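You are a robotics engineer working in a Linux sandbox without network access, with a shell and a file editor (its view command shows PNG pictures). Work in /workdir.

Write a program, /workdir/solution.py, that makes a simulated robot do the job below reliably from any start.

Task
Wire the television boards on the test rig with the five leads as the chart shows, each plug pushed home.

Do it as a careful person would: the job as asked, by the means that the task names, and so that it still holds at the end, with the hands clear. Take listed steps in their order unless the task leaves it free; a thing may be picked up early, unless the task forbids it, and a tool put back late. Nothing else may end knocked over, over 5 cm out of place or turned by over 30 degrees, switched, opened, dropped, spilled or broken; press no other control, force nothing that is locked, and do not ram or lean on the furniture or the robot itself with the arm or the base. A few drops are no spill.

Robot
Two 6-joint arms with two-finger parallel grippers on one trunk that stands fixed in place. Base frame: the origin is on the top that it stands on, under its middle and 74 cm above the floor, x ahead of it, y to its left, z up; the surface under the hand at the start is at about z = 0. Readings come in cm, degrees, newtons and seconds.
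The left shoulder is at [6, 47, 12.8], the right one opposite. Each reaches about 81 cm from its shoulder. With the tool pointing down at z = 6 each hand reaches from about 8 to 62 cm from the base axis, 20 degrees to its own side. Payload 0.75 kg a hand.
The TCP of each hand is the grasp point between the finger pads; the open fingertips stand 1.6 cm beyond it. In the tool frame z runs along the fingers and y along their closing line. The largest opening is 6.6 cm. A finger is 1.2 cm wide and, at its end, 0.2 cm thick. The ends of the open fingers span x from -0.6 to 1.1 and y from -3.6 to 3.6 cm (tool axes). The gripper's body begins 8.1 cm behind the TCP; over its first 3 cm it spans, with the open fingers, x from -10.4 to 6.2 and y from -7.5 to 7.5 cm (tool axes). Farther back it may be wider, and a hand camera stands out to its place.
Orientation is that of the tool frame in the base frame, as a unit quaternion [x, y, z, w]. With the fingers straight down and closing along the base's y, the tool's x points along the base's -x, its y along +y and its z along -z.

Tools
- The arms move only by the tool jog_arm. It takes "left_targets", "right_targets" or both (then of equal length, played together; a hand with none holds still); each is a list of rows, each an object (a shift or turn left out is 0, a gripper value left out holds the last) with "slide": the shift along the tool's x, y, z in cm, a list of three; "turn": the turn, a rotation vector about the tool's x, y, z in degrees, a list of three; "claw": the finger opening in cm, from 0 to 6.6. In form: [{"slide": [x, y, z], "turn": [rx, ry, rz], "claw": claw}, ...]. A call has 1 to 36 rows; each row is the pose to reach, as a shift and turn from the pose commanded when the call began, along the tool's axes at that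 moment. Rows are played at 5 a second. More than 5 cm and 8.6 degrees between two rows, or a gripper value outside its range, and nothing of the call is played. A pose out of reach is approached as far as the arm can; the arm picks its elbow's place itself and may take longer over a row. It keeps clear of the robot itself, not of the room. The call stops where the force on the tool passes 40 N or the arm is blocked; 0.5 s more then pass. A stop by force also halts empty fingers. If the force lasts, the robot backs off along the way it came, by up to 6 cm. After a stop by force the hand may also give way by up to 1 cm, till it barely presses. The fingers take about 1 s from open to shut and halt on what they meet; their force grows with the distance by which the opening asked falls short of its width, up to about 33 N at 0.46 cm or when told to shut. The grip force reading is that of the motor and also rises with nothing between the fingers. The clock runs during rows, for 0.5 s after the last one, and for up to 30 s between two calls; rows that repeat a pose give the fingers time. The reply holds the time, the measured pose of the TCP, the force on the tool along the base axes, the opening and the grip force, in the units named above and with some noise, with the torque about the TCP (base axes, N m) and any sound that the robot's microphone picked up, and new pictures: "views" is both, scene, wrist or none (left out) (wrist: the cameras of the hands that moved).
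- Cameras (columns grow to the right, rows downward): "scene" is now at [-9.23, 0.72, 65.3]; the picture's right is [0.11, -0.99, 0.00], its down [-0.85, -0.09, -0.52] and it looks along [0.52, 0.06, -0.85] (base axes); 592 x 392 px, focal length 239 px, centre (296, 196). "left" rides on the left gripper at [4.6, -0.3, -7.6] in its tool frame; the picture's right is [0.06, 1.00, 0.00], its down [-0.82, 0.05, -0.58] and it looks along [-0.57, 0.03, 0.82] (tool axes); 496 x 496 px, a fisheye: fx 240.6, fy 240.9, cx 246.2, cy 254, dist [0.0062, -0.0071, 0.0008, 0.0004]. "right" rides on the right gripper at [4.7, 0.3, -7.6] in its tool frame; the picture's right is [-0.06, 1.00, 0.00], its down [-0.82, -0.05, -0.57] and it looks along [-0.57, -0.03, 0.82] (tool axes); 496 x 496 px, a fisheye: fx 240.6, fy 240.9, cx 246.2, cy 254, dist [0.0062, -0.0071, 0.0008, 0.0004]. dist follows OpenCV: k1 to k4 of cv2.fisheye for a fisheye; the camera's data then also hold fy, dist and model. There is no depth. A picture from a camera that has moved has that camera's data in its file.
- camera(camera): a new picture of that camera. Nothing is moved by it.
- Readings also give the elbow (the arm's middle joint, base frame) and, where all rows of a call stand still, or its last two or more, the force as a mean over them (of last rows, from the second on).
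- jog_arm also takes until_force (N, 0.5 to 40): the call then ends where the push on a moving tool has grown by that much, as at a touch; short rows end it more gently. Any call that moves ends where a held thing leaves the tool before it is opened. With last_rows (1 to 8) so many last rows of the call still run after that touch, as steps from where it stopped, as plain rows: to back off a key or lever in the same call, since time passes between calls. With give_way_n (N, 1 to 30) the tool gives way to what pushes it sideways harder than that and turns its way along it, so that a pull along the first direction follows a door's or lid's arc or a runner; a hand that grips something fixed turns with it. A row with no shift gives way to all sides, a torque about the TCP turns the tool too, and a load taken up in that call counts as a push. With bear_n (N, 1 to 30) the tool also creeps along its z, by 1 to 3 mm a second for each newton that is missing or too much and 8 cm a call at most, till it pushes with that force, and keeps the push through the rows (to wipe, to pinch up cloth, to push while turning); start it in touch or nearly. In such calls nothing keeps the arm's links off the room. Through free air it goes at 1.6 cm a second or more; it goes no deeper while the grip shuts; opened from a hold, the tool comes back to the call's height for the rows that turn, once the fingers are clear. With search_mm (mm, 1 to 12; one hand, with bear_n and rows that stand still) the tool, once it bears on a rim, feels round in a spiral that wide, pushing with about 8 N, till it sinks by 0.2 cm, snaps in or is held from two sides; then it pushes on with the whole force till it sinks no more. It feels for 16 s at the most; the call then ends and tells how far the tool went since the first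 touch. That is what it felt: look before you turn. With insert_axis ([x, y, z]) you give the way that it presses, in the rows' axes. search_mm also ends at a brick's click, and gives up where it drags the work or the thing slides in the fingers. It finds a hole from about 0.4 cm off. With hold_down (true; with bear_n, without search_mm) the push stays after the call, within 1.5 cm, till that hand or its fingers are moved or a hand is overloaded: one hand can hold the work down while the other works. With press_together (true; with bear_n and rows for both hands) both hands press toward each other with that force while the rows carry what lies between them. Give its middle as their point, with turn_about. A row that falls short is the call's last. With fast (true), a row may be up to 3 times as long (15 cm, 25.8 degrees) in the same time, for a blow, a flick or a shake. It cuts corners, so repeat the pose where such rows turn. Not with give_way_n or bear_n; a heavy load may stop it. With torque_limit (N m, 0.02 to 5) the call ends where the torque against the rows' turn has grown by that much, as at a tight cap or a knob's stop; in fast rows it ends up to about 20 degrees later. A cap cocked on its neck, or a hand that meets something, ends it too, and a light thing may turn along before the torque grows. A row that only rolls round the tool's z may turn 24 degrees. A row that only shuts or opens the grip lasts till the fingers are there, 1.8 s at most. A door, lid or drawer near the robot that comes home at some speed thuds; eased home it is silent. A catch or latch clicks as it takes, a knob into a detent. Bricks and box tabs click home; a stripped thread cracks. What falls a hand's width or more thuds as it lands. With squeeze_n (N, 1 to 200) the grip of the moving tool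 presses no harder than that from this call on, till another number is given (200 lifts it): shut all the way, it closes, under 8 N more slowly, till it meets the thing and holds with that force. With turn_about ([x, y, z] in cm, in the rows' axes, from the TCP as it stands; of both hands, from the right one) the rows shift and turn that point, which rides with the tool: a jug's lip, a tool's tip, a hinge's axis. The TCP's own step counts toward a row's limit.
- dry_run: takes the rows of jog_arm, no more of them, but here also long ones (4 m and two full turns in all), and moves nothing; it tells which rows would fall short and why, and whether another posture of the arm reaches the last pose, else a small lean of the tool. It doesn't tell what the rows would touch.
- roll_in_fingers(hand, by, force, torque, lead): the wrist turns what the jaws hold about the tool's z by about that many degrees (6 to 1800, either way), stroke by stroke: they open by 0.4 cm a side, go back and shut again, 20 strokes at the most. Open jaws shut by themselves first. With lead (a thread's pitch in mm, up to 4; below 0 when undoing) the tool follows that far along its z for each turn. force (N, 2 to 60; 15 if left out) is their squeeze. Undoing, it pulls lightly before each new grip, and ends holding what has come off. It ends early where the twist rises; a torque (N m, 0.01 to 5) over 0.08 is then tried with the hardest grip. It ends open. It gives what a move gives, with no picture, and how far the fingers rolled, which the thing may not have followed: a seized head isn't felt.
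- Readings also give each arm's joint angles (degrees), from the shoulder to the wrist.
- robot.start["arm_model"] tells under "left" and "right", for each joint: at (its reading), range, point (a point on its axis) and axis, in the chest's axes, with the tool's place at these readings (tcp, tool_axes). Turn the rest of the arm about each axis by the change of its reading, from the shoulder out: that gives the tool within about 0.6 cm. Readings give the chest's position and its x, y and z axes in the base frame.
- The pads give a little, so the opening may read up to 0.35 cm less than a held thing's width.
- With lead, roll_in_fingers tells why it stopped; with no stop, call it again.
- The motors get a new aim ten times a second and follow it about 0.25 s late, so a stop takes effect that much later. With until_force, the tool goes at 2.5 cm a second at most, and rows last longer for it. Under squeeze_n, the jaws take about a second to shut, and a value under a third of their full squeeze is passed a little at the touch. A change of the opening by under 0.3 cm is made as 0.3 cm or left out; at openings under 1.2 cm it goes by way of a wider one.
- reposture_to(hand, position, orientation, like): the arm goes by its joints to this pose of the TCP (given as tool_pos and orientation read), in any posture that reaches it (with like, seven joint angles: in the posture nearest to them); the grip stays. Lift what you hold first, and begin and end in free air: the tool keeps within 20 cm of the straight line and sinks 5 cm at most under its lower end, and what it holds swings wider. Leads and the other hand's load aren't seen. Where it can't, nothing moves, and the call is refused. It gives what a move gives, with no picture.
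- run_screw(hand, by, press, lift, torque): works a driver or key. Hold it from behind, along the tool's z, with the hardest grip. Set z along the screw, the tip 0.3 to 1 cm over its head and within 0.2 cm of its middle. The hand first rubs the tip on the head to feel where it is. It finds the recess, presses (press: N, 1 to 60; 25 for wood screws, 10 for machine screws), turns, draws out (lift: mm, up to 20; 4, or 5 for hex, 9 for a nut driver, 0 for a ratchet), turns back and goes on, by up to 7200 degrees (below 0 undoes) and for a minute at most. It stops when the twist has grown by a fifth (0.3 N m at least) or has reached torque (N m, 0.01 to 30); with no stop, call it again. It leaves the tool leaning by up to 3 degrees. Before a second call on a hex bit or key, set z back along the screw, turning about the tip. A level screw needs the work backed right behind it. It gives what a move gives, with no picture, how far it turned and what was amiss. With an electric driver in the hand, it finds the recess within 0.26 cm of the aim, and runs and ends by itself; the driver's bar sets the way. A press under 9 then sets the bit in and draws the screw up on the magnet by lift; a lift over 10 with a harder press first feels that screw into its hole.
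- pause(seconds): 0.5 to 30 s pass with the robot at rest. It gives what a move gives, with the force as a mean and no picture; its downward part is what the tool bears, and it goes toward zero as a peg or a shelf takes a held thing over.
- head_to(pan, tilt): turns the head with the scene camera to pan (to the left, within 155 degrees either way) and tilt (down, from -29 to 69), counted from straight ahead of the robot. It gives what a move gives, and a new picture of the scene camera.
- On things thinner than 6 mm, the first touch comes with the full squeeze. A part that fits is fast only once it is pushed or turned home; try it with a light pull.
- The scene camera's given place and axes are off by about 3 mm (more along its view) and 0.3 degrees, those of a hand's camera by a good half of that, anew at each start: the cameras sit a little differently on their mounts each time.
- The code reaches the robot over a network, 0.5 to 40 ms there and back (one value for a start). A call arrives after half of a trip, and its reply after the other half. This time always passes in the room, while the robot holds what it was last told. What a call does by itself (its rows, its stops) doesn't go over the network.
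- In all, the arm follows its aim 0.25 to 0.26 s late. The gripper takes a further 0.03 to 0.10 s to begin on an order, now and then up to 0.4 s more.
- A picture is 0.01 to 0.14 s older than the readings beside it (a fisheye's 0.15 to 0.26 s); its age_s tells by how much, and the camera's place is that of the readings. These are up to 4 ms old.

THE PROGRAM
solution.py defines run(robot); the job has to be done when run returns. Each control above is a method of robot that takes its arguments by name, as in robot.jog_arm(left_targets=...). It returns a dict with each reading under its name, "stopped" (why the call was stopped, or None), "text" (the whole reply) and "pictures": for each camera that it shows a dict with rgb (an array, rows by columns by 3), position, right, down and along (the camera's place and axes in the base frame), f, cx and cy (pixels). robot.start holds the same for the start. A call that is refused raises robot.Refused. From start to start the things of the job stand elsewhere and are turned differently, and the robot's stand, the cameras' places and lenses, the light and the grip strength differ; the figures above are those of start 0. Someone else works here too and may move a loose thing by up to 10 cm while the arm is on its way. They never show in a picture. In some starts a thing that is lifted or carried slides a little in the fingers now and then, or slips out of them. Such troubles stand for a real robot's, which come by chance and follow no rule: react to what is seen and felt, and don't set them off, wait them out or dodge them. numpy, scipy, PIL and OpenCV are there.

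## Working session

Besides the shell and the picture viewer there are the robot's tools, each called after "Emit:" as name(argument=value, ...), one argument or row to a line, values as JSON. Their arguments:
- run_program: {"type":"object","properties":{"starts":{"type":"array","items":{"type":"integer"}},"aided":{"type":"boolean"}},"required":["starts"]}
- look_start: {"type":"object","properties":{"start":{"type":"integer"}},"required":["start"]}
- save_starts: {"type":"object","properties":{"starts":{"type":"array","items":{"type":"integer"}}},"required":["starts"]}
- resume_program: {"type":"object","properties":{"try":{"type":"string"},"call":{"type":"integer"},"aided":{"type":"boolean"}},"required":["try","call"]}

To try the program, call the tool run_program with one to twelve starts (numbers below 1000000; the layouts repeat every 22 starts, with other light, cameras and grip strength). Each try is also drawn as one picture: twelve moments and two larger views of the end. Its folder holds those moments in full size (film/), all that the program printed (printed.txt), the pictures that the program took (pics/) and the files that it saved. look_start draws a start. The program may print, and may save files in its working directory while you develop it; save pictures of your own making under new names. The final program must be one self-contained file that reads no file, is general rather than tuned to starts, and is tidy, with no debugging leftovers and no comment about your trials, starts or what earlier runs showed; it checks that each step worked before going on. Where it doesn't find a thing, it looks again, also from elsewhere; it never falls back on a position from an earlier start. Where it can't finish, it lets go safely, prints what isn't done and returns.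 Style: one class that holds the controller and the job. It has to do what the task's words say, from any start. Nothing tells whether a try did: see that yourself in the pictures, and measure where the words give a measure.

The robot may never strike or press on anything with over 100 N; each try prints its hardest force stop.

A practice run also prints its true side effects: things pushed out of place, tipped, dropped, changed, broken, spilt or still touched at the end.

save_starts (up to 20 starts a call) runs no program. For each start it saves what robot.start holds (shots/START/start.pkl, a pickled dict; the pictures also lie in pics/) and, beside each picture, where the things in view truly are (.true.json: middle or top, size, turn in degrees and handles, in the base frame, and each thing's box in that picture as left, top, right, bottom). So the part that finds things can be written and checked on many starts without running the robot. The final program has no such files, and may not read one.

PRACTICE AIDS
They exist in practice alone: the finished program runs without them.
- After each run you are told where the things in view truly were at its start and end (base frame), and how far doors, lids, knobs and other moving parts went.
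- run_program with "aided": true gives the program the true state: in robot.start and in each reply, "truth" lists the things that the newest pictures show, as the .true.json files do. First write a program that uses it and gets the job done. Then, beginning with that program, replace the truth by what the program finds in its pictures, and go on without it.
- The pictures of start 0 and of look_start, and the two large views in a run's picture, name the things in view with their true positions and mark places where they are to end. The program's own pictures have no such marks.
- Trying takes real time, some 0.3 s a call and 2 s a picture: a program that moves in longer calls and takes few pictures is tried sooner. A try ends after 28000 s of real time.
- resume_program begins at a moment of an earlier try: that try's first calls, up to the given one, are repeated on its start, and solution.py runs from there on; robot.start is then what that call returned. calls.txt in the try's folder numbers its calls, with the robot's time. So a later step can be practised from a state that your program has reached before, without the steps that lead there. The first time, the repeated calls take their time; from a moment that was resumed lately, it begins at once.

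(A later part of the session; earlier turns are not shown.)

```bash
cd /workdir && cat dev/mk.sh && wc -l src/* && cat src/30_job.py
```

```text
cd /workdir
cat src/10_head.py src/20_class.py src/30_job.py > final.py
cat final.py dev/dbg.py dev/rec.py dev/tail.py $@ > solution.py && python -c "import solution"
  636 src/10_head.py
  255 src/20_class.py
  459 src/30_job.py
 1350 total

    def look_from(self, tool):
        """The nearer hand's view from a pose, or from as near to it as that arm reaches; None if it doesn't get there."""
        arm = max(self.arms.values(), key=lambda arm: self.slack(arm, tool))
        toward = unit((apply(self.to_rig, arm.points[0]) - tool[:3, 3]) * (1, 1, 0))
        tool = pose(toward * max(3 - self.slack(arm, tool), 0)) @ tool
        self.make_room(arm)
        above = pose((0, 0, max(TRAVEL_Z - tool[2, 3], 0))) @ tool
        if not self.can_reach(arm, tool) or not self.go(arm, above, tool, within=1, pace=4, hold=3, claw=OPEN):
            return None
        view = self.look(arm)
        self.sight_rig(arm, view)
        return view

    def free_sockets(self, colour):
        return [socket for socket in self.chart[colour] if socket not in self.plugged]

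    def note_plugs(self, view):
        """Take over the loose plugs that a view from above shows; each keeps the view."""
        centre = view.camera[:2, 3] + (1.5, 0)
        homes = [home_pose(socket) for socket in self.plugged]
        for colour in filter(self.free_sockets, self.chart):
            seen = [fit for fit in spot_plugs(view, colour, centre, 19)
                    if all(apart(pose(at_height(view, fit.pose[:3, 3], MOUTH_Z)), home) > 2 for home in homes)]
            for fit in seen:
                fit.view, fit.pose = view, fit.flat
            earlier = [fit for fit in self.loose[colour] if all(apart(fit.pose, new.pose) > 2 for new in seen)]
            self.loose[colour] = sorted(seen + earlier, key=lambda fit: -fit.merit)[:len(self.free_sockets(colour))]

    def survey(self, colour, ys=()):
        """Look over the table around these places and a lead's last known ones, and on till its loose plugs are found."""
        ys = [*ys, *self.last_seen.get(colour, ())] or [SOCKET_Y[socket] for socket in self.chart[colour]]
        count = int(np.ptp(ys) // 26) + 1
        needed = [(-6, y) for y in np.linspace(min(ys), max(ys), 2 * count + 1)[1::2]]
        further = [(x, np.clip(np.mean(ys) + aside, -42, 46))
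                   for x, aside in ((-2, 8), (-2, -8), (-12, 0), (-6, 22), (-6, -22), (-12, 18), (-12, -18))]
        self.loose = {colour: [] for colour in self.chart}
        for number, place in enumerate(needed + further):
            if number >= len(needed) and len(self.loose[colour]) == len(self.free_sockets(colour)):
                break
            view = self.look_from(hand_pose((*place, SURVEY_Z), tilt=0))
            if view:
                self.note_plugs(view)
        self.last_seen.update({lead: [fit.pose[1, 3] for fit in fits] for lead, fits in self.loose.items() if fits})
        return sorted((fit.pose for fit in self.loose[colour]), key=lambda plug: -plug[1, 3])

    def sight_seated(self, view, socket):
        """The fit of the plug in a socket, with whether it is there at all and whether it is home."""
        fits = [fit_plug(view, self.plugged[socket], home_pose(socket) @ pose((-out, 0, 0)), (0.3, 0.06, 0.06, 2, 4, 4),
                         seated=True, span=4) for out in (0, 0.5)]
        fit = max(fits, key=lambda fit: fit.count)
        fit.good = fit.count >= 12 and fit.share > 0.6
        fit.home = fit.good and fit.pose[0, 3] > HOME_X - 0.13 and abs(heading(fit.pose)) < 5 * DEG
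        return fit

    def inspect(self, sockets, view=None):
        """Strike off those of the plugged sockets whose plug is not seen to be home, not from close by either."""
        for socket in sockets:
            near = view is not None and abs(view.camera[1, 3] - SOCKET_Y[socket]) < 9
            fit = self.sight_seated(view, socket) if near else None
            for aside in (-3, 1):
                if fit is None or not fit.home:
                    view = self.look_from(hand_pose((-2.5, SOCKET_Y[socket] + aside, 10)))
                    fit = self.sight_seated(view, socket) if view else fit
            if fit is not None and not fit.home:
                colour = self.plugged.pop(socket)
                print(f"The {colour} plug is not home in socket {socket + 1}.")
                if fit.good:
                    self.unseated[socket] = fit.pose

    # ------------------------------------------------------------ one plug

    def crowding(self, tool, opening):
        """How deep the fingers at this pose would reach into the rig or into a plug that is home."""
        back, heel, toe, front = np.array(FINGER_OUTLINE[:4])
        edges = np.r_[np.linspace(toe, front, 12), np.linspace(heel, back, 8)]
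        outer = edges + np.outer(0.25 + 0.35 * (heel[2] - edges[:, 2]), (0, 1, 0))
        points = apply(tool, np.concatenate([finger_points(np.r_[edges, outer], opening, side) for side in (-1, 1)]))
        boxes = [((-0.2, RIG_ENDS[0], -1), (20, RIG_ENDS[1], 4.9))]
        boxes += [((-3.6, SOCKET_Y[socket] - 1, 3), (0, SOCKET_Y[socket] + 1, 4.6)) for socket in self.plugged]
        return max(np.minimum(points - low, high - points).min(1).max(initial=0) for low, high in boxes)

    def plan_grip(self, colour, plug, goal, by_neck=False):
        """The arm and the grip that suit a plug both where it is and at its goal, with the arm made ready.

        A grip is the tool's pose in the plug's frame, the width of what it takes, and the
        distances before the plug from which the fingers may plough their way to it.
        """
        x, width, ploughs = (NECK_X, NECK_WIDTH, ()) if by_neck else (0, BODY_WIDTH[colour], (2.4, 1.2, -2.6))
        options = []
        for arm in self.arms.values():
            for tilt in (15, 25, 5, 33):
                tool = pose((x, 0, 0)) @ grip_pose(tilt * DEG)
                slack = min(self.slack(arm, place @ tool) for place in (plug, goal))
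                cost = 2 * max(2.5 - slack, 0) + abs(tilt - 15) / 12 - slack / 50
                if slack > 0.2:
                    options.append((cost + 6 * self.crowding(plug @ tool, width + LEEWAY), arm, tool))
        for _, arm, tool in sorted(options, key=lambda option: option[0]):
            self.make_room(arm)
            if self.can_reach(arm, plug @ tool @ pose((0, 0, -5.5)), plug @ tool):
                return arm, SimpleNamespace(tool=tool, width=width, ploughs=ploughs)
        return None, None

    def find_again(self, arm, colour, plug, within):
        """A plug's pose as the hand that is over it sees it, and that view; no pose if it isn't near the given one."""
        view = self.look(arm)
        self.sight_rig(arm, view)
        fits = [] if plug[2, 3] > 3 else spot_plugs(view, colour, plug[:2, 3], within + 3)
        fits = [fit for fit in fits if apart(fit.pose, plug) < within]
        seated = plug[0, 3] > HOME_X - 1 and plug[2, 3] > 3
        kept = fit_plug(view, colour, plug, (0.3, 0.3, 0.2, 5, 5, 5), seated, span=8)
        if kept.count >= 16 and kept.share > 0.7 and kept.share > max((fit.share + 0.05 for fit in fits), default=0):
            return kept.pose, view
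        return min((fit.pose for fit in fits), key=lambda found: apart(found, plug), default=None), view

    def pick(self, arm, colour, plug, grip):
        """Take a plug with this grip, looking again on the way down.

        Where something lies in the fingers' way and there is room before the plug, they
        come down before or behind it instead and plough along it.
        """
        opening = grip.width + LEEWAY

        def over(height, aside=0.0, ahead=0.0):
            deeper = pose((0, 0, -np.clip(plug[2, 3] - BODY_HALF_HEIGHT, 0, 0.3)))
            return deeper @ squared(plug) @ pose((ahead, 0, 0)) @ grip.tool @ pose((0, aside, -height))

        above = hand_pose((*over(5.5)[:2, 3], TRAVEL_Z - 2), heading(plug))
        if not self.go(arm, above, over(5.5), within=0.3, hold=3, claw=OPEN):
            return False
        plug, view = self.find_again(arm, colour, plug, 2.5)
        if plug is None:
            return False
        hanging = {lead for socket, lead in self.plugged.items() if abs(SOCKET_Y[socket] - plug[1, 3]) < 10} - {colour}
        aside = way_past_cords(view, plug, hanging, opening)
        self.grip(arm, opening)
        way_down = [over(5, aside), over(2, aside)]
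        for ahead in (0, *grip.ploughs):
            if ahead and self.crowding(over(0, ahead=abs(ahead)), opening) > 0:
                continue
            if not self.go(arm, *way_down, over(2), within=0.3, pace=1.2, hold=3):
                return False
            way_down, (plug, _) = [], self.find_again(arm, colour, plug, 1.2)
            if plug is None or not self.go(arm, *[over(1.6, ahead=ahead)] * bool(ahead), over(1.1, ahead=ahead), pace=0.8):
                return False
            if ahead:
                self.move(arm, over(0.15, ahead=ahead), over(0.15), pace=0.4, hold=3)
            if self.set_down(arm, over(0)):
                arm.held, arm.held_width = centred(inverse(self.tool(arm)) @ plug), grip.width
                self.grip(arm, 0.0)
                if self.holds(arm):
                    return True
                arm.held = None
                self.grip(arm, opening)
        return False

    def set_down(self, arm, goal):
        """Lower the fingers by steps to a pose at the table without bearing on it; False if they stay short of the pose."""
        for height in (0.26, 0.13, 0, 0, 0):
            self.move(arm, pose((0, 0, height)) @ goal, pace=0.4, hold=3)
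            miss = np.abs(twist(inverse(goal) @ self.tool(arm))[:3])
            if self.readings.get(arm.hand + "_mean force", self.readings[arm.hand + "_force"])[2] > 7:
                self.move(arm, pose((0, 0, 0.03)) @ self.tool(arm), hold=3)
                break
            if (miss < (0.3, 0.3, 0.08)).all():
                break
        return (miss < (0.5, 0.5, 0.43)).all()

    def holds(self, arm):
        return arm.held is not None and -0.33 < arm.opening - arm.held_width < 0.12

    def sight_plug(self, arm, view, colour):
        """Correct how the plug sits in the fingers, which it may have slid in; the fit is good if it sits well."""
        tool = view.camera @ inverse(arm.mount)
        guess = tool @ arm.held
        fit = fit_plug(view, colour, guess, (0.15, 0.04, 0.1, 1, 2, 1.2), span=6)
        if fit.share < 0.87:
            slides = [pose((0, 0, z), (0, pitch * DEG, 0)) for z in (-0.3, 0.1) for pitch in (-14, 0, 14)]
            fits = [fit_plug(view, colour, guess @ slide, (0.5, 0.04, 0.25, 1, 7, 1.2), span=22) for slide in slides]
            fit = max([fit, *fits], key=lambda each: each.share + 0.08 * (each is fit))
        fit.good = fit.count >= 12 and fit.share > 0.6
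        if fit.good:
            arm.held = inverse(tool) @ fit.pose
            heel, toe = apply(inverse(arm.held), (FINGER_HEEL, FINGER_TOE))
            fit.good = -0.2 < toe[0] < 0.85 and heel[2] < 0.05 and -5 * DEG < np.arcsin(arm.held[2, 0]) < 40 * DEG
        return fit

    def tip(self, arm, socket):
        """Where the held plug's tip is, counted from the middle of a socket's mouth."""
        return apply(self.tool(arm) @ arm.held, (TIP_END, 0, 0)) - (FACE_X, SOCKET_Y[socket], MOUTH_Z)

    def tool_for(self, arm, socket, tip):
        """The tool's pose that has the held plug in line with a socket and its tip at this place."""
        return pose(np.add(tip, (FACE_X - TIP_END, SOCKET_Y[socket], MOUTH_Z))) @ inverse(arm.held)

    def carry(self, arm, goal, height):
        """Lift the held plug to a height, take it over a goal and lower it there; False if it is lost on the way."""
        plug = self.tool(arm) @ arm.held
        lifted, above = (pose((min(place[0, 3] - 0.8, -5.5), place[1, 3], height), (0, 0, heading(place)))
                         for place in (plug, goal))
        for places, pace in (([lifted], 1.2), ([above, goal], 1.6)):
            self.go(arm, *(place @ inverse(arm.held) for place in places), within=0.6, tries=1, pace=pace)
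            if arm.halted or not self.holds(arm):
                return False
        return True

    def insert(self, arm, colour, socket):
        """Line the plug up with a socket by sight and push it home; each new try aims a little differently."""
        for bias in ((0, 0), (0, -0.03), (0.08, 0), (-0.08, 0), (0, 0.08), (0, -0.1)):
            self.go(arm, self.tool_for(arm, socket, (-STAND_OFF, *bias)), within=0.2, pace=0.8, hold=3)
            if not self.holds(arm):
                return False
            view = self.look(arm)
            self.sight_rig(arm, view)
            if not self.sight_plug(arm, view, colour).good:
                print(f"The {colour} plug does not sit well in the fingers.")
                return False
            self.go(arm, self.tool_for(arm, socket, (-0.5, *bias)), within=0.12, pace=0.4, hold=3)
            self.sight_rig(arm, self.look(arm))
            depth = self.centre(arm, socket, bias)
            if depth > -0.17 and self.press(arm, socket, bias):
                return True
            print(f"The {colour} plug did not snap into socket {socket + 1}.")
            self.correct_by_touch(arm, depth)
        return False

    def centre(self, arm, socket, bias):
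        """Set the tip on a socket's mouth and edge it into the middle under a light push; how deep it then seems to be."""
        self.move(arm, self.tool_for(arm, socket, (0.03, *bias)), pace=0.2, hold=3)
        push = np.zeros(3)
        for step in range(7):
            depth, *miss = self.tip(arm, socket) - (0, *bias)
            if depth > 0.2 or step > 1 and depth < -0.17 or push[0] and abs(miss[0]) < 0.09 and abs(miss[1]) < 0.07:
                break
            push = np.r_[2.0 if depth > -0.1 or step else 0.0, push[1:] - (push[0] > 0) * np.multiply(miss, (4, 8))]
            self.move(arm, self.tool_for(arm, socket, (max(depth, -0.02) + 0.05, *bias)), push=push, hold=3)
        return depth

    def correct_by_touch(self, arm, depth):
        """The tip met the socket's face at this seeming depth, so the plug is misjudged along the line of sight."""
        sight = apply(arm.held, (TIP_END, 0, 0)) - arm.mount[:3, 3]
        arm.held = pose(-0.8 * np.clip(depth, -0.45, 0.3) * sight / (sight @ arm.held[:3, 0])) @ arm.held

    def press(self, arm, socket, bias):
        """Push ever harder, along the line from the pads to the tip, until the plug snaps home or begins to slip."""
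        known, line = len(self.heard), bias
        pads = (BODY_HALF_HEIGHT + apply(inverse(arm.held), (FINGER_HEEL, FINGER_TOE))[:, 2].mean()) / 2
        for force in (5, 9, 13, 17, 21, 25, 29, 33):
            depth, *across = self.tip(arm, socket)
            if depth < 0.13 and force > 21 or depth > 0.9 or np.abs(np.subtract(across, bias)).max() > 0.35:
                break
            line = across if 0.13 < depth < 0.25 else line
            push = force * np.array([1, 0, -pads / TIP_END])
            self.move(arm, self.tool_for(arm, socket, (depth + 0.06, *line)), push=push, hold=3)
            if arm.halted or "snap" in self.heard[known:]:
                break
        self.move(arm, self.tool(arm), hold=3)
        return "snap" in self.heard[known:]

    def let_go(self, arm):
        """Open the fingers a little and draw them back."""
        self.grip(arm, arm.held_width + LEEWAY)
        arm.held = None
        self.move(arm, self.tool(arm) @ pose((0, 0, -4)), pace=1.2, hold=3)

    def lay_down(self, arm, colour, place):
        """Put the held plug on the table at a flat pose and let go."""
        if self.holds(arm):
            plug = self.tool(arm) @ arm.held
            low, high = sorted((plug[1, 3], place[1, 3]))
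            over_cords = any(low - 2 < SOCKET_Y[socket] < high + 2 for socket in self.plugged)
            self.carry(arm, pose((0, 0, 0.3)) @ place, CARRY_Z if over_cords else max(plug[2, 3], 2.0))
        if not self.holds(arm):
            print(f"The {colour} plug has slipped out of the fingers.")
        self.last_seen[colour] = [*self.last_seen.get(colour, ()), self.tool(arm)[1, 3]]
        self.let_go(arm)

    def free_place(self, colour, near, bounds=(-45, 50)):
        """The flat pose on the table nearest to a given one, its y within bounds, that is clear of the other leads."""
        others = [[fit.pose for fit in fits] for lead, fits in self.loose.items() if lead != colour]
        bases = [self.to_rig @ pose(arm.points[0]) for arm in self.arms.values()]

        def cost(place):
            crowded = sum(6 * max(4.5 - apart(place, plug), 0) for plugs in others for plug in plugs)
            crowded += sum(15 * in_loop(place[:3, 3], plugs) for plugs in others)
            crowded += sum(4 * max(CORD_ROOM - abs(place[1, 3] - SOCKET_Y[socket]), 0) for socket in self.plugged)
            crowded += sum(10 * max(BASE_ROOM - apart(place, base), 0) for base in bases)
            return apart(place, near) + crowded

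        xs, ys = np.arange(-13, -5), np.clip(np.clip(near[1, 3], *bounds) + np.arange(-8, 9), *bounds)
        return min((pose((x, y, BODY_HALF_HEIGHT), (0, 0, heading(near))) for x in xs for y in ys), key=cost)

    # ------------------------------------------------------------ one lead

    def in_the_way(self, colour, plugs):
        """A later lead with a plug on this one's loop or where a lead will hang over it, and the ys to keep it from."""
        order = list(self.chart)
        for other in order[order.index(colour) + 1:]:
            taken = [SOCKET_Y[socket] for lead in order[:order.index(other)] for socket in self.chart[lead]]
            for fit in self.loose[other] if self.tries["aside", other] < 4 else ():
                x, y, _ = fit.pose[:3, 3]
                if in_loop((x, y), plugs):
                    if lies_over(fit.view, other, fit.pose, colour):
                        return other, taken + [plug[1, 3] for plug in plugs]
                elif x > -LOOP_LENGTH - 4 and min(taken) - CORD_ROOM + 1.5 < y < max(taken) + CORD_ROOM - 1.5:
                    return other, taken
        return None

    def lay_aside(self, colour, ys):
        """Move one plug of a lead out beyond these ys: the outer one first, if the inner one would crowd it."""
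        self.tries["aside", colour] += 1
        plugs = self.survey(colour)
        if not plugs:
            return
        side = 1 if np.mean([plug[1, 3] for plug in plugs]) > (min(ys) + max(ys)) / 2 else -1
        limit = (max(ys) if side > 0 else min(ys)) + side * CORD_ROOM
        outer, inner = plugs[::side][0], plugs[::side][-1]
        moves = [(inner, limit)]
        if outer is not inner and side * (outer[1, 3] - limit) < 4:
            moves.insert(0, (outer, limit + side * 6))
        for plug, y in moves:
            place = self.free_place(colour, pose(plug[:3, 3], (0, 0, side * 15 * DEG)), sorted((y, y + side * 8)))
            if self.shift(colour, plug, place):
                return

    def neighbour(self, plug):
        """The lead and the pose of a loose plug that lies against this one; None if there is none."""
        return next(((lead, fit.pose) for lead, fits in self.loose.items() for fit in fits
                     if 0 < apart(fit.pose, plug) < 3.3), None)

    def free_up(self, colour, plug):
        """Draw a plug into the open by its neck; of two that lie together the rear one, and away from the other."""
        self.tries["free", colour] += 1
        other, beside = self.neighbour(plug) or (colour, plug)
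        if (inverse(plug) @ beside)[0, 3] < 0:
            colour, plug, beside = other, beside, plug
        aside = 0 if beside is plug else np.copysign(7, (inverse(beside) @ plug)[1, 3])
        near = pose(apply(beside, (-3, aside, 0)), (0, 0, np.clip(heading(plug), -40 * DEG, 40 * DEG)))
        self.shift(colour, plug, self.free_place(colour, near), by_neck=True)

    def shift(self, colour, plug, place, by_neck=False):
        """Try to move a loose plug to another place on the table; False if neither hand reaches both."""
        arm, grip = self.plan_grip(colour, plug, place, by_neck)
        if arm and self.pick(arm, colour, plug, grip):
            self.lay_down(arm, colour, place)
        elif arm and not by_neck:
            self.free_up(colour, plug)
        return arm is not None

    def pairings(self, colour, plugs):
        """A lead's loose plugs with their sockets; first the one that leaves the other plug trailing behind it."""
        free = self.free_sockets(colour)
        if len(plugs) < len(free):
            return [(plug, min(free, key=lambda socket: abs(SOCKET_Y[socket] - plug[1, 3]))) for plug in plugs]
        pairs = sorted(zip(plugs, free, (1, -1)), key=lambda pair: pair[2] * (pair[0][1, 3] - SOCKET_Y[pair[1]]))
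        return [pair[:2] for pair in pairs]

    def plug_in(self, colour, plug, socket):
        """Try to take a plug to its socket and push it home; False if neither hand reaches both.

        A plug that doesn't go in is laid down again, and one that does is looked at once more.
        """
        arm, grip = self.plan_grip(colour, plug, home_pose(socket))
        if not arm:
            return False
        at_socket = np.linalg.norm(plug[:3, 3] - home_pose(socket)[:3, 3]) < 2
        before = pose((-3.4, 0, 0.6)) @ home_pose(socket)
        if not self.pick(arm, colour, plug, grip):
            if not at_socket:
                self.free_up(colour, plug)
        elif (at_socket or self.carry(arm, before, CARRY_Z)) and self.insert(arm, colour, socket):
            self.plugged[socket] = colour
            self.last_seen[colour] = [y for y in self.last_seen.get(colour, ()) if abs(y - plug[1, 3]) > 1]
            self.let_go(arm)
            view = self.look(arm)
            self.sight_rig(arm, view)
            self.inspect([socket], view)
        else:
            self.lay_down(arm, colour, self.free_place(colour, pose(self.tool(arm)[:3, 3] - (5, 0, 0))))
        return True

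    def advance(self, colour):
        """Do the next thing that a lead needs: make room for it, plug in one of its ends, or bring one within reach."""
        for socket in self.free_sockets(colour):
            if socket in self.unseated:
                self.tries[colour] += 1
                self.plug_in(colour, self.unseated.pop(socket), socket)
                return
        plugs = self.survey(colour, [SOCKET_Y[socket] for socket in self.free_sockets(colour)])
        crowded = [plug for plug in plugs if self.neighbour(plug)]
        if crowded and self.tries["free", colour] < 3:
            self.free_up(colour, crowded[0])
            return
        obstacle = self.in_the_way(colour, plugs)
        if obstacle:
            self.lay_aside(*obstacle)
            return
        self.tries[colour] += 1
        pairs = self.pairings(colour, plugs)[::1 if self.tries[colour] % 3 else -1]
        if not any(self.plug_in(colour, plug, socket) for plug, socket in pairs):
            for plug, socket in pairs:
                nearer = np.clip(SOCKET_Y[socket], plug[1, 3] - 12, plug[1, 3] + 12)
                if self.shift(colour, plug, self.free_place(colour, pose((-9, nearer, 0)))):
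                    return

    # ------------------------------------------------------------ the job

    def prepare(self):
        """Park the arms, measure the hand cameras, find the rig and read the chart; False if these can't be made out."""
        for arm in self.arms.values():
            self.park(arm)
            self.calibrate_mount(arm)
        for head in (None, (0, 48), (-10, 52), (10, 44)):
            reply = self.robot.camera(camera="scene") if head is None else self.robot.head_to(pan=head[0], tilt=head[1])
            picture = reply["pictures"]["scene"]
            view = make_view(picture, camera_pose(picture), lens_mask(picture))
            rig = find_rig(view)
            if rig is None:
                continue
            view.camera = inverse(rig) @ view.camera
            chart = read_chart(view)
            if chart:
                self.to_rig = inverse(rig)
                self.chart = {colour: chart[colour] for colour in sorted(chart, key=lambda colour: -chart[colour][0])}
                for colour in chart:
                    seen = find_plugs(view, colour, np.arange(-24, 7, 0.2), np.arange(-45, 48, 0.2))[:2]
                    self.last_seen[colour] = [plug[1, 3] for _, plug in seen if apart(plug, seen[0][1]) < 22]
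                return True
        return False

    def wire(self, most):
        """Wire the leads, inner ones before those that span them, till all are seen home or have had so many tries."""
        inspected = False
        while True:
            open_leads = [colour for colour in self.chart if self.free_sockets(colour) and self.tries[colour] < most]
            if "pop" in self.heard or not open_leads and not inspected:
                self.heard, inspected = "", True
                self.inspect(sorted(self.plugged))
            elif open_leads:
                self.advance(open_leads[0])
                inspected = False
            else:
                return

    def run(self):
        if not self.prepare():
            print("Not done: the rig or its chart could not be made out; nothing was wired.")
            return
        for most in (7, 12):
            if len(self.plugged) < len(SOCKET_Y):
                self.wire(most)
        for arm in self.arms.values():
            self.park(arm)
        missing = [f"{colour} plug in socket {socket + 1}" for colour in self.chart for socket in self.free_sockets(colour)]
        print("Not done: " + ", ".join(missing) if missing else "All five leads are plugged home.")


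def run(robot):
    Wiring(robot).run()
```

```bash
cd /workdir && cat src/20_class.py
```

```text
# ---------------------------------------------------------------- the controller and the job

class Wiring:
    """Controls both arms and does the job."""

    def __init__(self, robot):
        self.robot = robot
        self.readings = robot.start
        self.to_rig = np.eye(4)
        self.chart = {}  # each lead's two sockets, in the order of wiring
        self.loose = {}  # the fits of each lead's loose plugs in the latest survey
        self.last_seen = {}  # the ys at which to begin looking for a lead's loose plugs
        self.plugged = {}  # the colour of the plug that is home in a socket
        self.unseated = {}  # the pose of a plug that hangs in a socket without being home
        self.tries = Counter()
        self.heard = ""
        self.arms = {hand: self.new_arm(hand) for hand in HANDS}

    # ------------------------------------------------------------ an arm's model

    def new_arm(self, hand):
        start, model = self.robot.start, self.robot.start["arm_model"][hand]
        chest = framed(start["chest position"], start["chest axes"])
        real = np.flatnonzero(np.any(model["axis"], axis=1))
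        arm = SimpleNamespace(
            hand=hand, real=real, zero=np.array(model["at"])[real] * DEG,
            axes=unit(np.array(model["axis"])[real]) @ chest[:3, :3].T,
            points=apply(chest, np.array(model["point"])[real]), flange=chest @ framed(model["tcp"], model["tool_axes"]),
            error=np.zeros(len(ERROR_SPREAD)), doubt=np.diag(ERROR_SPREAD ** 2), sag=np.zeros(6),
            joints=None, anchored=False, halted=False, parked=False, held=None, held_width=0.0)
        shoulder, elbow, wrist = arm.points[[1, 2, 4]]
        arm.length = np.linalg.norm(elbow - shoulder) + np.linalg.norm(wrist - elbow)
        arm.wrist = apply(inverse(arm.flange), wrist)
        arm.command = self.read(arm)
        arm.mount = inverse(arm.command) @ camera_pose(start["pictures"][hand])
        return arm

    def kinematics(self, arm, joints):
        """The tool's pose in the base frame, and how each joint shifts and turns it."""
        frame, axes, points = np.eye(4), [], []
        for axis, point, angle in zip(arm.axes, arm.points, joints - arm.zero):
            axes.append(frame[:3, :3] @ axis)
            points.append(apply(frame, point))
            step = pose(turn=axis * angle)
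            step[:3, 3] = point - step[:3, :3] @ point
            frame = frame @ step
        tool = frame @ arm.flange
        return tool, np.r_[np.cross(axes, tool[:3, 3] - points).T, np.transpose(axes)]

    def solve(self, arm, tool, joints):
        """The joint angles near the given ones that put the tool at a pose of the base frame."""
        for _ in range(12):
            here, jacobian = self.kinematics(arm, joints)
            miss = np.r_[tool[:3, 3] - here[:3, 3], twist(tool @ inverse(here))[3:]]
            step = np.linalg.lstsq(jacobian, miss, rcond=1e-5)[0]
            joints = joints + step / max(1, np.abs(step).max() / 0.3)
            if np.abs(step).max() < 1e-3:
                break
        return joints

    def error_frames(self, error):
        """The estimated errors that come before and after an arm's joints."""
        return pose(error[6:9], (0, 0, error[9])) @ self.to_rig, pose(error[10:13], error[13:16])

    def tool(self, arm, error=None):
        """Where the tool truly is in the rig's frame, as far as is known."""
        error = arm.error if error is None else error
        before, after = self.error_frames(error)
        return before @ self.kinematics(arm, arm.joints + error[:6])[0] @ after

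    def joints_for(self, arm, tool, joints):
        """The joint readings at which the tool truly has a pose of the rig's frame."""
        before, after = self.error_frames(arm.error)
        return self.solve(arm, inverse(before) @ tool @ inverse(after), joints + arm.error[:6]) - arm.error[:6]

    def slack(self, arm, tool):
        """How much farther the arm could stretch with the tool at a pose of the rig's frame."""
        shoulder = apply(self.error_frames(arm.error)[0], arm.points[1])
        return arm.length - np.linalg.norm(apply(tool, arm.wrist) - shoulder)

    def command_for(self, arm, joints, way=0, push=(0, 0, 0)):
        """The pose to command for these joint angles.

        Each joint's aim leads by its sag, by the play that friction leaves it when it
        turns this way, and by what it takes to exert the force push (rig axes).
        """
        tool, jacobian = self.kinematics(arm, joints)
        stretch = (np.hypot(*(tool[:2, 3] - arm.points[0, :2])) - 45) / 15
        load = jacobian[:3].T @ self.to_rig[:3, :3].T @ push / JOINT_STIFFNESS
        return self.kinematics(arm, joints + arm.sag + (1, stretch) @ (JOINT_SAG + JOINT_PLAY * way) + load)[0]

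    def read(self, arm):
        """Take over an arm's latest readings; the error seen at the tool fades as it moves on."""
        name = arm.hand + "_"
        tool = pose(self.readings[name + "tool_pos"], Rotation.from_quat(self.readings[name + "orientation"]).as_rotvec())
        if arm.joints is not None:
            moved = twist(inverse(self.kinematics(arm, arm.joints)[0]) @ tool)
            keep = np.ones(len(ERROR_SPREAD))
            keep[10:] = np.exp(-0.005 - np.linalg.norm(moved[:3]) / 25 - np.linalg.norm(moved[3:]) / (60 * DEG))
            arm.error = arm.error * keep
            arm.doubt = arm.doubt * np.outer(keep, keep) + np.diag((1 - keep ** 2) * ERROR_SPREAD ** 2)
        arm.joints = self.solve(arm, tool, np.array(self.readings[name + "joint angles"])[arm.real] * DEG)
        arm.opening = self.readings[name + "width"]
        return tool

    # ------------------------------------------------------------ moving

    def play(self, arm, commands, claw=None, **options):
        """Send commanded poses of the base frame as rows; False if the robot refused them, stopped early or fell short."""
        path = [arm.command]
        for command in commands:
            path += steps_between(path[-1], command, 4.8, 8.2 * DEG)
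        for first in range(1, len(path), 36):
            rows = [as_row(inverse(arm.command) @ command) for command in path[first:first + 36]]
            if claw is not None:
                rows = [dict(row, claw=claw) for row in rows]
            try:
                self.readings = self.robot.jog_arm(**{arm.hand + "_targets": rows}, **options)
            except self.robot.Refused:
                arm.halted = True
                return False
            self.read(arm)
            self.heard += str(self.readings.get("heard") or "")
            arm.command = path[first + len(rows) - 1]
            arm.halted = bool(self.readings["stopped"]) or "out of reach" in self.readings["text"]
            if arm.halted:
                arm.command, arm.anchored = self.command_for(arm, arm.joints), False
                return False
        return True

    def move(self, arm, *goals, pace=3.0, hold=2, push=(0, 0, 0), claw=None, **options):
        """Take the tool through poses of the rig's frame, exerting the force push."""
        path = [self.tool(arm)]
        for goal in goals:
            path += steps_between(path[-1], goal, pace, 5 * DEG)
        if np.linalg.norm(path[-1][:3, 3] - path[-2][:3, 3]) > 1:
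            path.insert(-1, between(path[-2], path[-1], 0.7))
        joints, commands = arm.joints, []
        for tool in path[1:]:
            previous, joints = joints, self.joints_for(arm, tool, joints)
            way = np.clip((joints - previous) / (0.04 * DEG), -1, 1)
            commands.append(self.command_for(arm, joints, way, push))
        arm.way, arm.goal = way, joints
        return self.play(arm, commands + commands[-1:] * hold, claw, **options)

    def go(self, arm, *goals, within=0.15, tries=3, **options):
        """Move through free air and close in on the last pose; False if it isn't reached.

        What the driven joints fall short by is learnt as their sag.
        """
        for attempt in range(tries):
            if not self.move(arm, *(goals[-1:] if attempt else goals), **options):
                return False
            short = np.clip(arm.goal - arm.joints, -0.5 * DEG, 0.5 * DEG) * (np.abs(arm.way) == 1)
            arm.sag = np.clip(arm.sag + short * (0.15 + 0.5 * ramp(np.abs(short), 0.3 * DEG, 0.5 * DEG)), -DEG, DEG)
            miss = np.linalg.norm(self.tool(arm)[:3, 3] - goals[-1][:3, 3])
            if miss < within:
                break
        reached = miss < max(0.6, 2 * within)
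        arm.anchored &= reached
        return reached

    def grip(self, arm, opening):
        return self.play(arm, [arm.command] * 4, claw=opening)

    def can_reach(self, arm, *tools):
        """Whether the robot says that the tool gets to these poses of the rig's frame."""
        before, _ = self.error_frames(arm.error)
        rows, joints = [], arm.joints
        for tool in tools:
            joints = self.joints_for(arm, tool, joints)
            command = self.kinematics(arm, joints)[0]
            if np.linalg.norm(command[:3, 3] - apply(inverse(before), tool[:3, 3])) > 6:
                return False
            rows.append(as_row(inverse(arm.command) @ command))
        try:
            return not self.robot.dry_run(**{arm.hand + "_targets": rows}).get(arm.hand + " hand would fall short")
        except self.robot.Refused:
            return False

    def anchor(self, arm):
        """In free air, command the present pose outright, so that later rows count from a known one."""
        tool = self.kinematics(arm, arm.joints)[0]
        orientation = Rotation.from_matrix(tool[:3, :3]).as_quat().tolist()
        try:
            self.readings = self.robot.reposture_to(hand=arm.hand, position=tool[:3, 3].tolist(), orientation=orientation,
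                                                    like=list(self.readings[arm.hand + "_joint angles"]))
        except self.robot.Refused:
            return
        self.read(arm)
        arm.command, arm.anchored = tool, True

    def rise(self, arm):
        """Back the tool out along its fingers, then take it up to the travel height."""
        tool = self.tool(arm)
        if tool[2, 3] < TRAVEL_Z - 2:
            out = tool @ pose((0, 0, -np.clip(7 - tool[2, 3], 1, 5)))
            self.move(arm, out, pace=1.5, hold=0)
            self.go(arm, hand_pose((*out[:2, 3], TRAVEL_Z), heading(out)), within=1)
        if not arm.anchored:
            self.anchor(arm)

    def park(self, arm):
        if not arm.parked:
            self.rise(arm)
            side = 1 if arm.hand == "left" else -1
            arm.parked = self.go(arm, self.to_rig @ hand_pose((29, 42 * side, 20), tilt=0), within=1.5, pace=4, claw=OPEN)

    def make_room(self, arm):
        """Park the other arm and lift this one clear."""
        for other in self.arms.values():
            if other is not arm:
                self.park(other)
        arm.parked = False
        self.rise(arm)

    # ------------------------------------------------------------ looking

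    def look(self, arm):
        """A hand camera's view, placed in the rig's frame."""
        picture = self.robot.camera(camera=arm.hand)["pictures"][arm.hand]
        return make_view(picture, self.tool(arm) @ arm.mount, hand_mask(picture, arm.mount, arm.opening))

    def calibrate_mount(self, arm):
        """Find how a hand camera truly sits from where it sees the fingers."""
        view = self.look(arm)
        prior = np.diag(np.square([0.2] * 3 + [0.15 * DEG] * 3))
        fit = fit_model(view, finger_model(arm.opening), lambda x: inverse(arm.mount @ pose(x[:3], x[3:])), prior,
                        clear=lens_mask(view.picture), span=12, reaches=(3, 2, 2))
        if fit.share > 0.5:
            arm.mount = arm.mount @ pose(fit.twist[:3], fit.twist[3:])
        return fit.share > 0.5

    def sight_rig(self, arm, view):
        """Correct what is known of an arm's errors, and the view's place, by the rig in the view."""
        nudges = np.eye(len(ERROR_SPREAD)) * 1e-5
        to_camera = inverse(view.camera)
        effect = np.array([twist(to_camera @ self.tool(arm, arm.error + nudge) @ arm.mount) / 1e-5 for nudge in nudges]).T
        prior = effect @ arm.doubt @ effect.T
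        stray = 240 * np.sqrt(np.diag(prior)[:2].max() / 15 ** 2 + np.diag(prior)[3:5].max())
        roll = np.sqrt(prior[5, 5])
        rolls = np.arange(-round(2.5 * roll / (1.5 * DEG)), round(2.5 * roll / (1.5 * DEG)) + 1) * 1.5 * DEG
        clear = view.clear if arm.held is None else view.clear & ~plug_mask(view.picture, inverse(arm.mount) @ arm.held)
        fit = fit_model(view, rig_model(self.plugged), lambda x: inverse(pose(x[:3], x[3:])) @ to_camera, prior,
                        clear=clear, span=int(np.clip(2.5 * stray, 6, 60)), rolls=rolls,
                        reaches=(6, 4, 3, 2, 2) if stray > 8 else (3, 2, 2))
        fit.good = fit.count >= 14 and fit.share > 0.5
        if fit.good:
            gain = arm.doubt @ effect.T @ np.linalg.inv(prior)
            arm.error = arm.error + gain @ fit.twist
            arm.doubt = arm.doubt - gain @ (prior - fit.covariance) @ gain.T
            view.camera = self.tool(arm) @ arm.mount
        return fit
```

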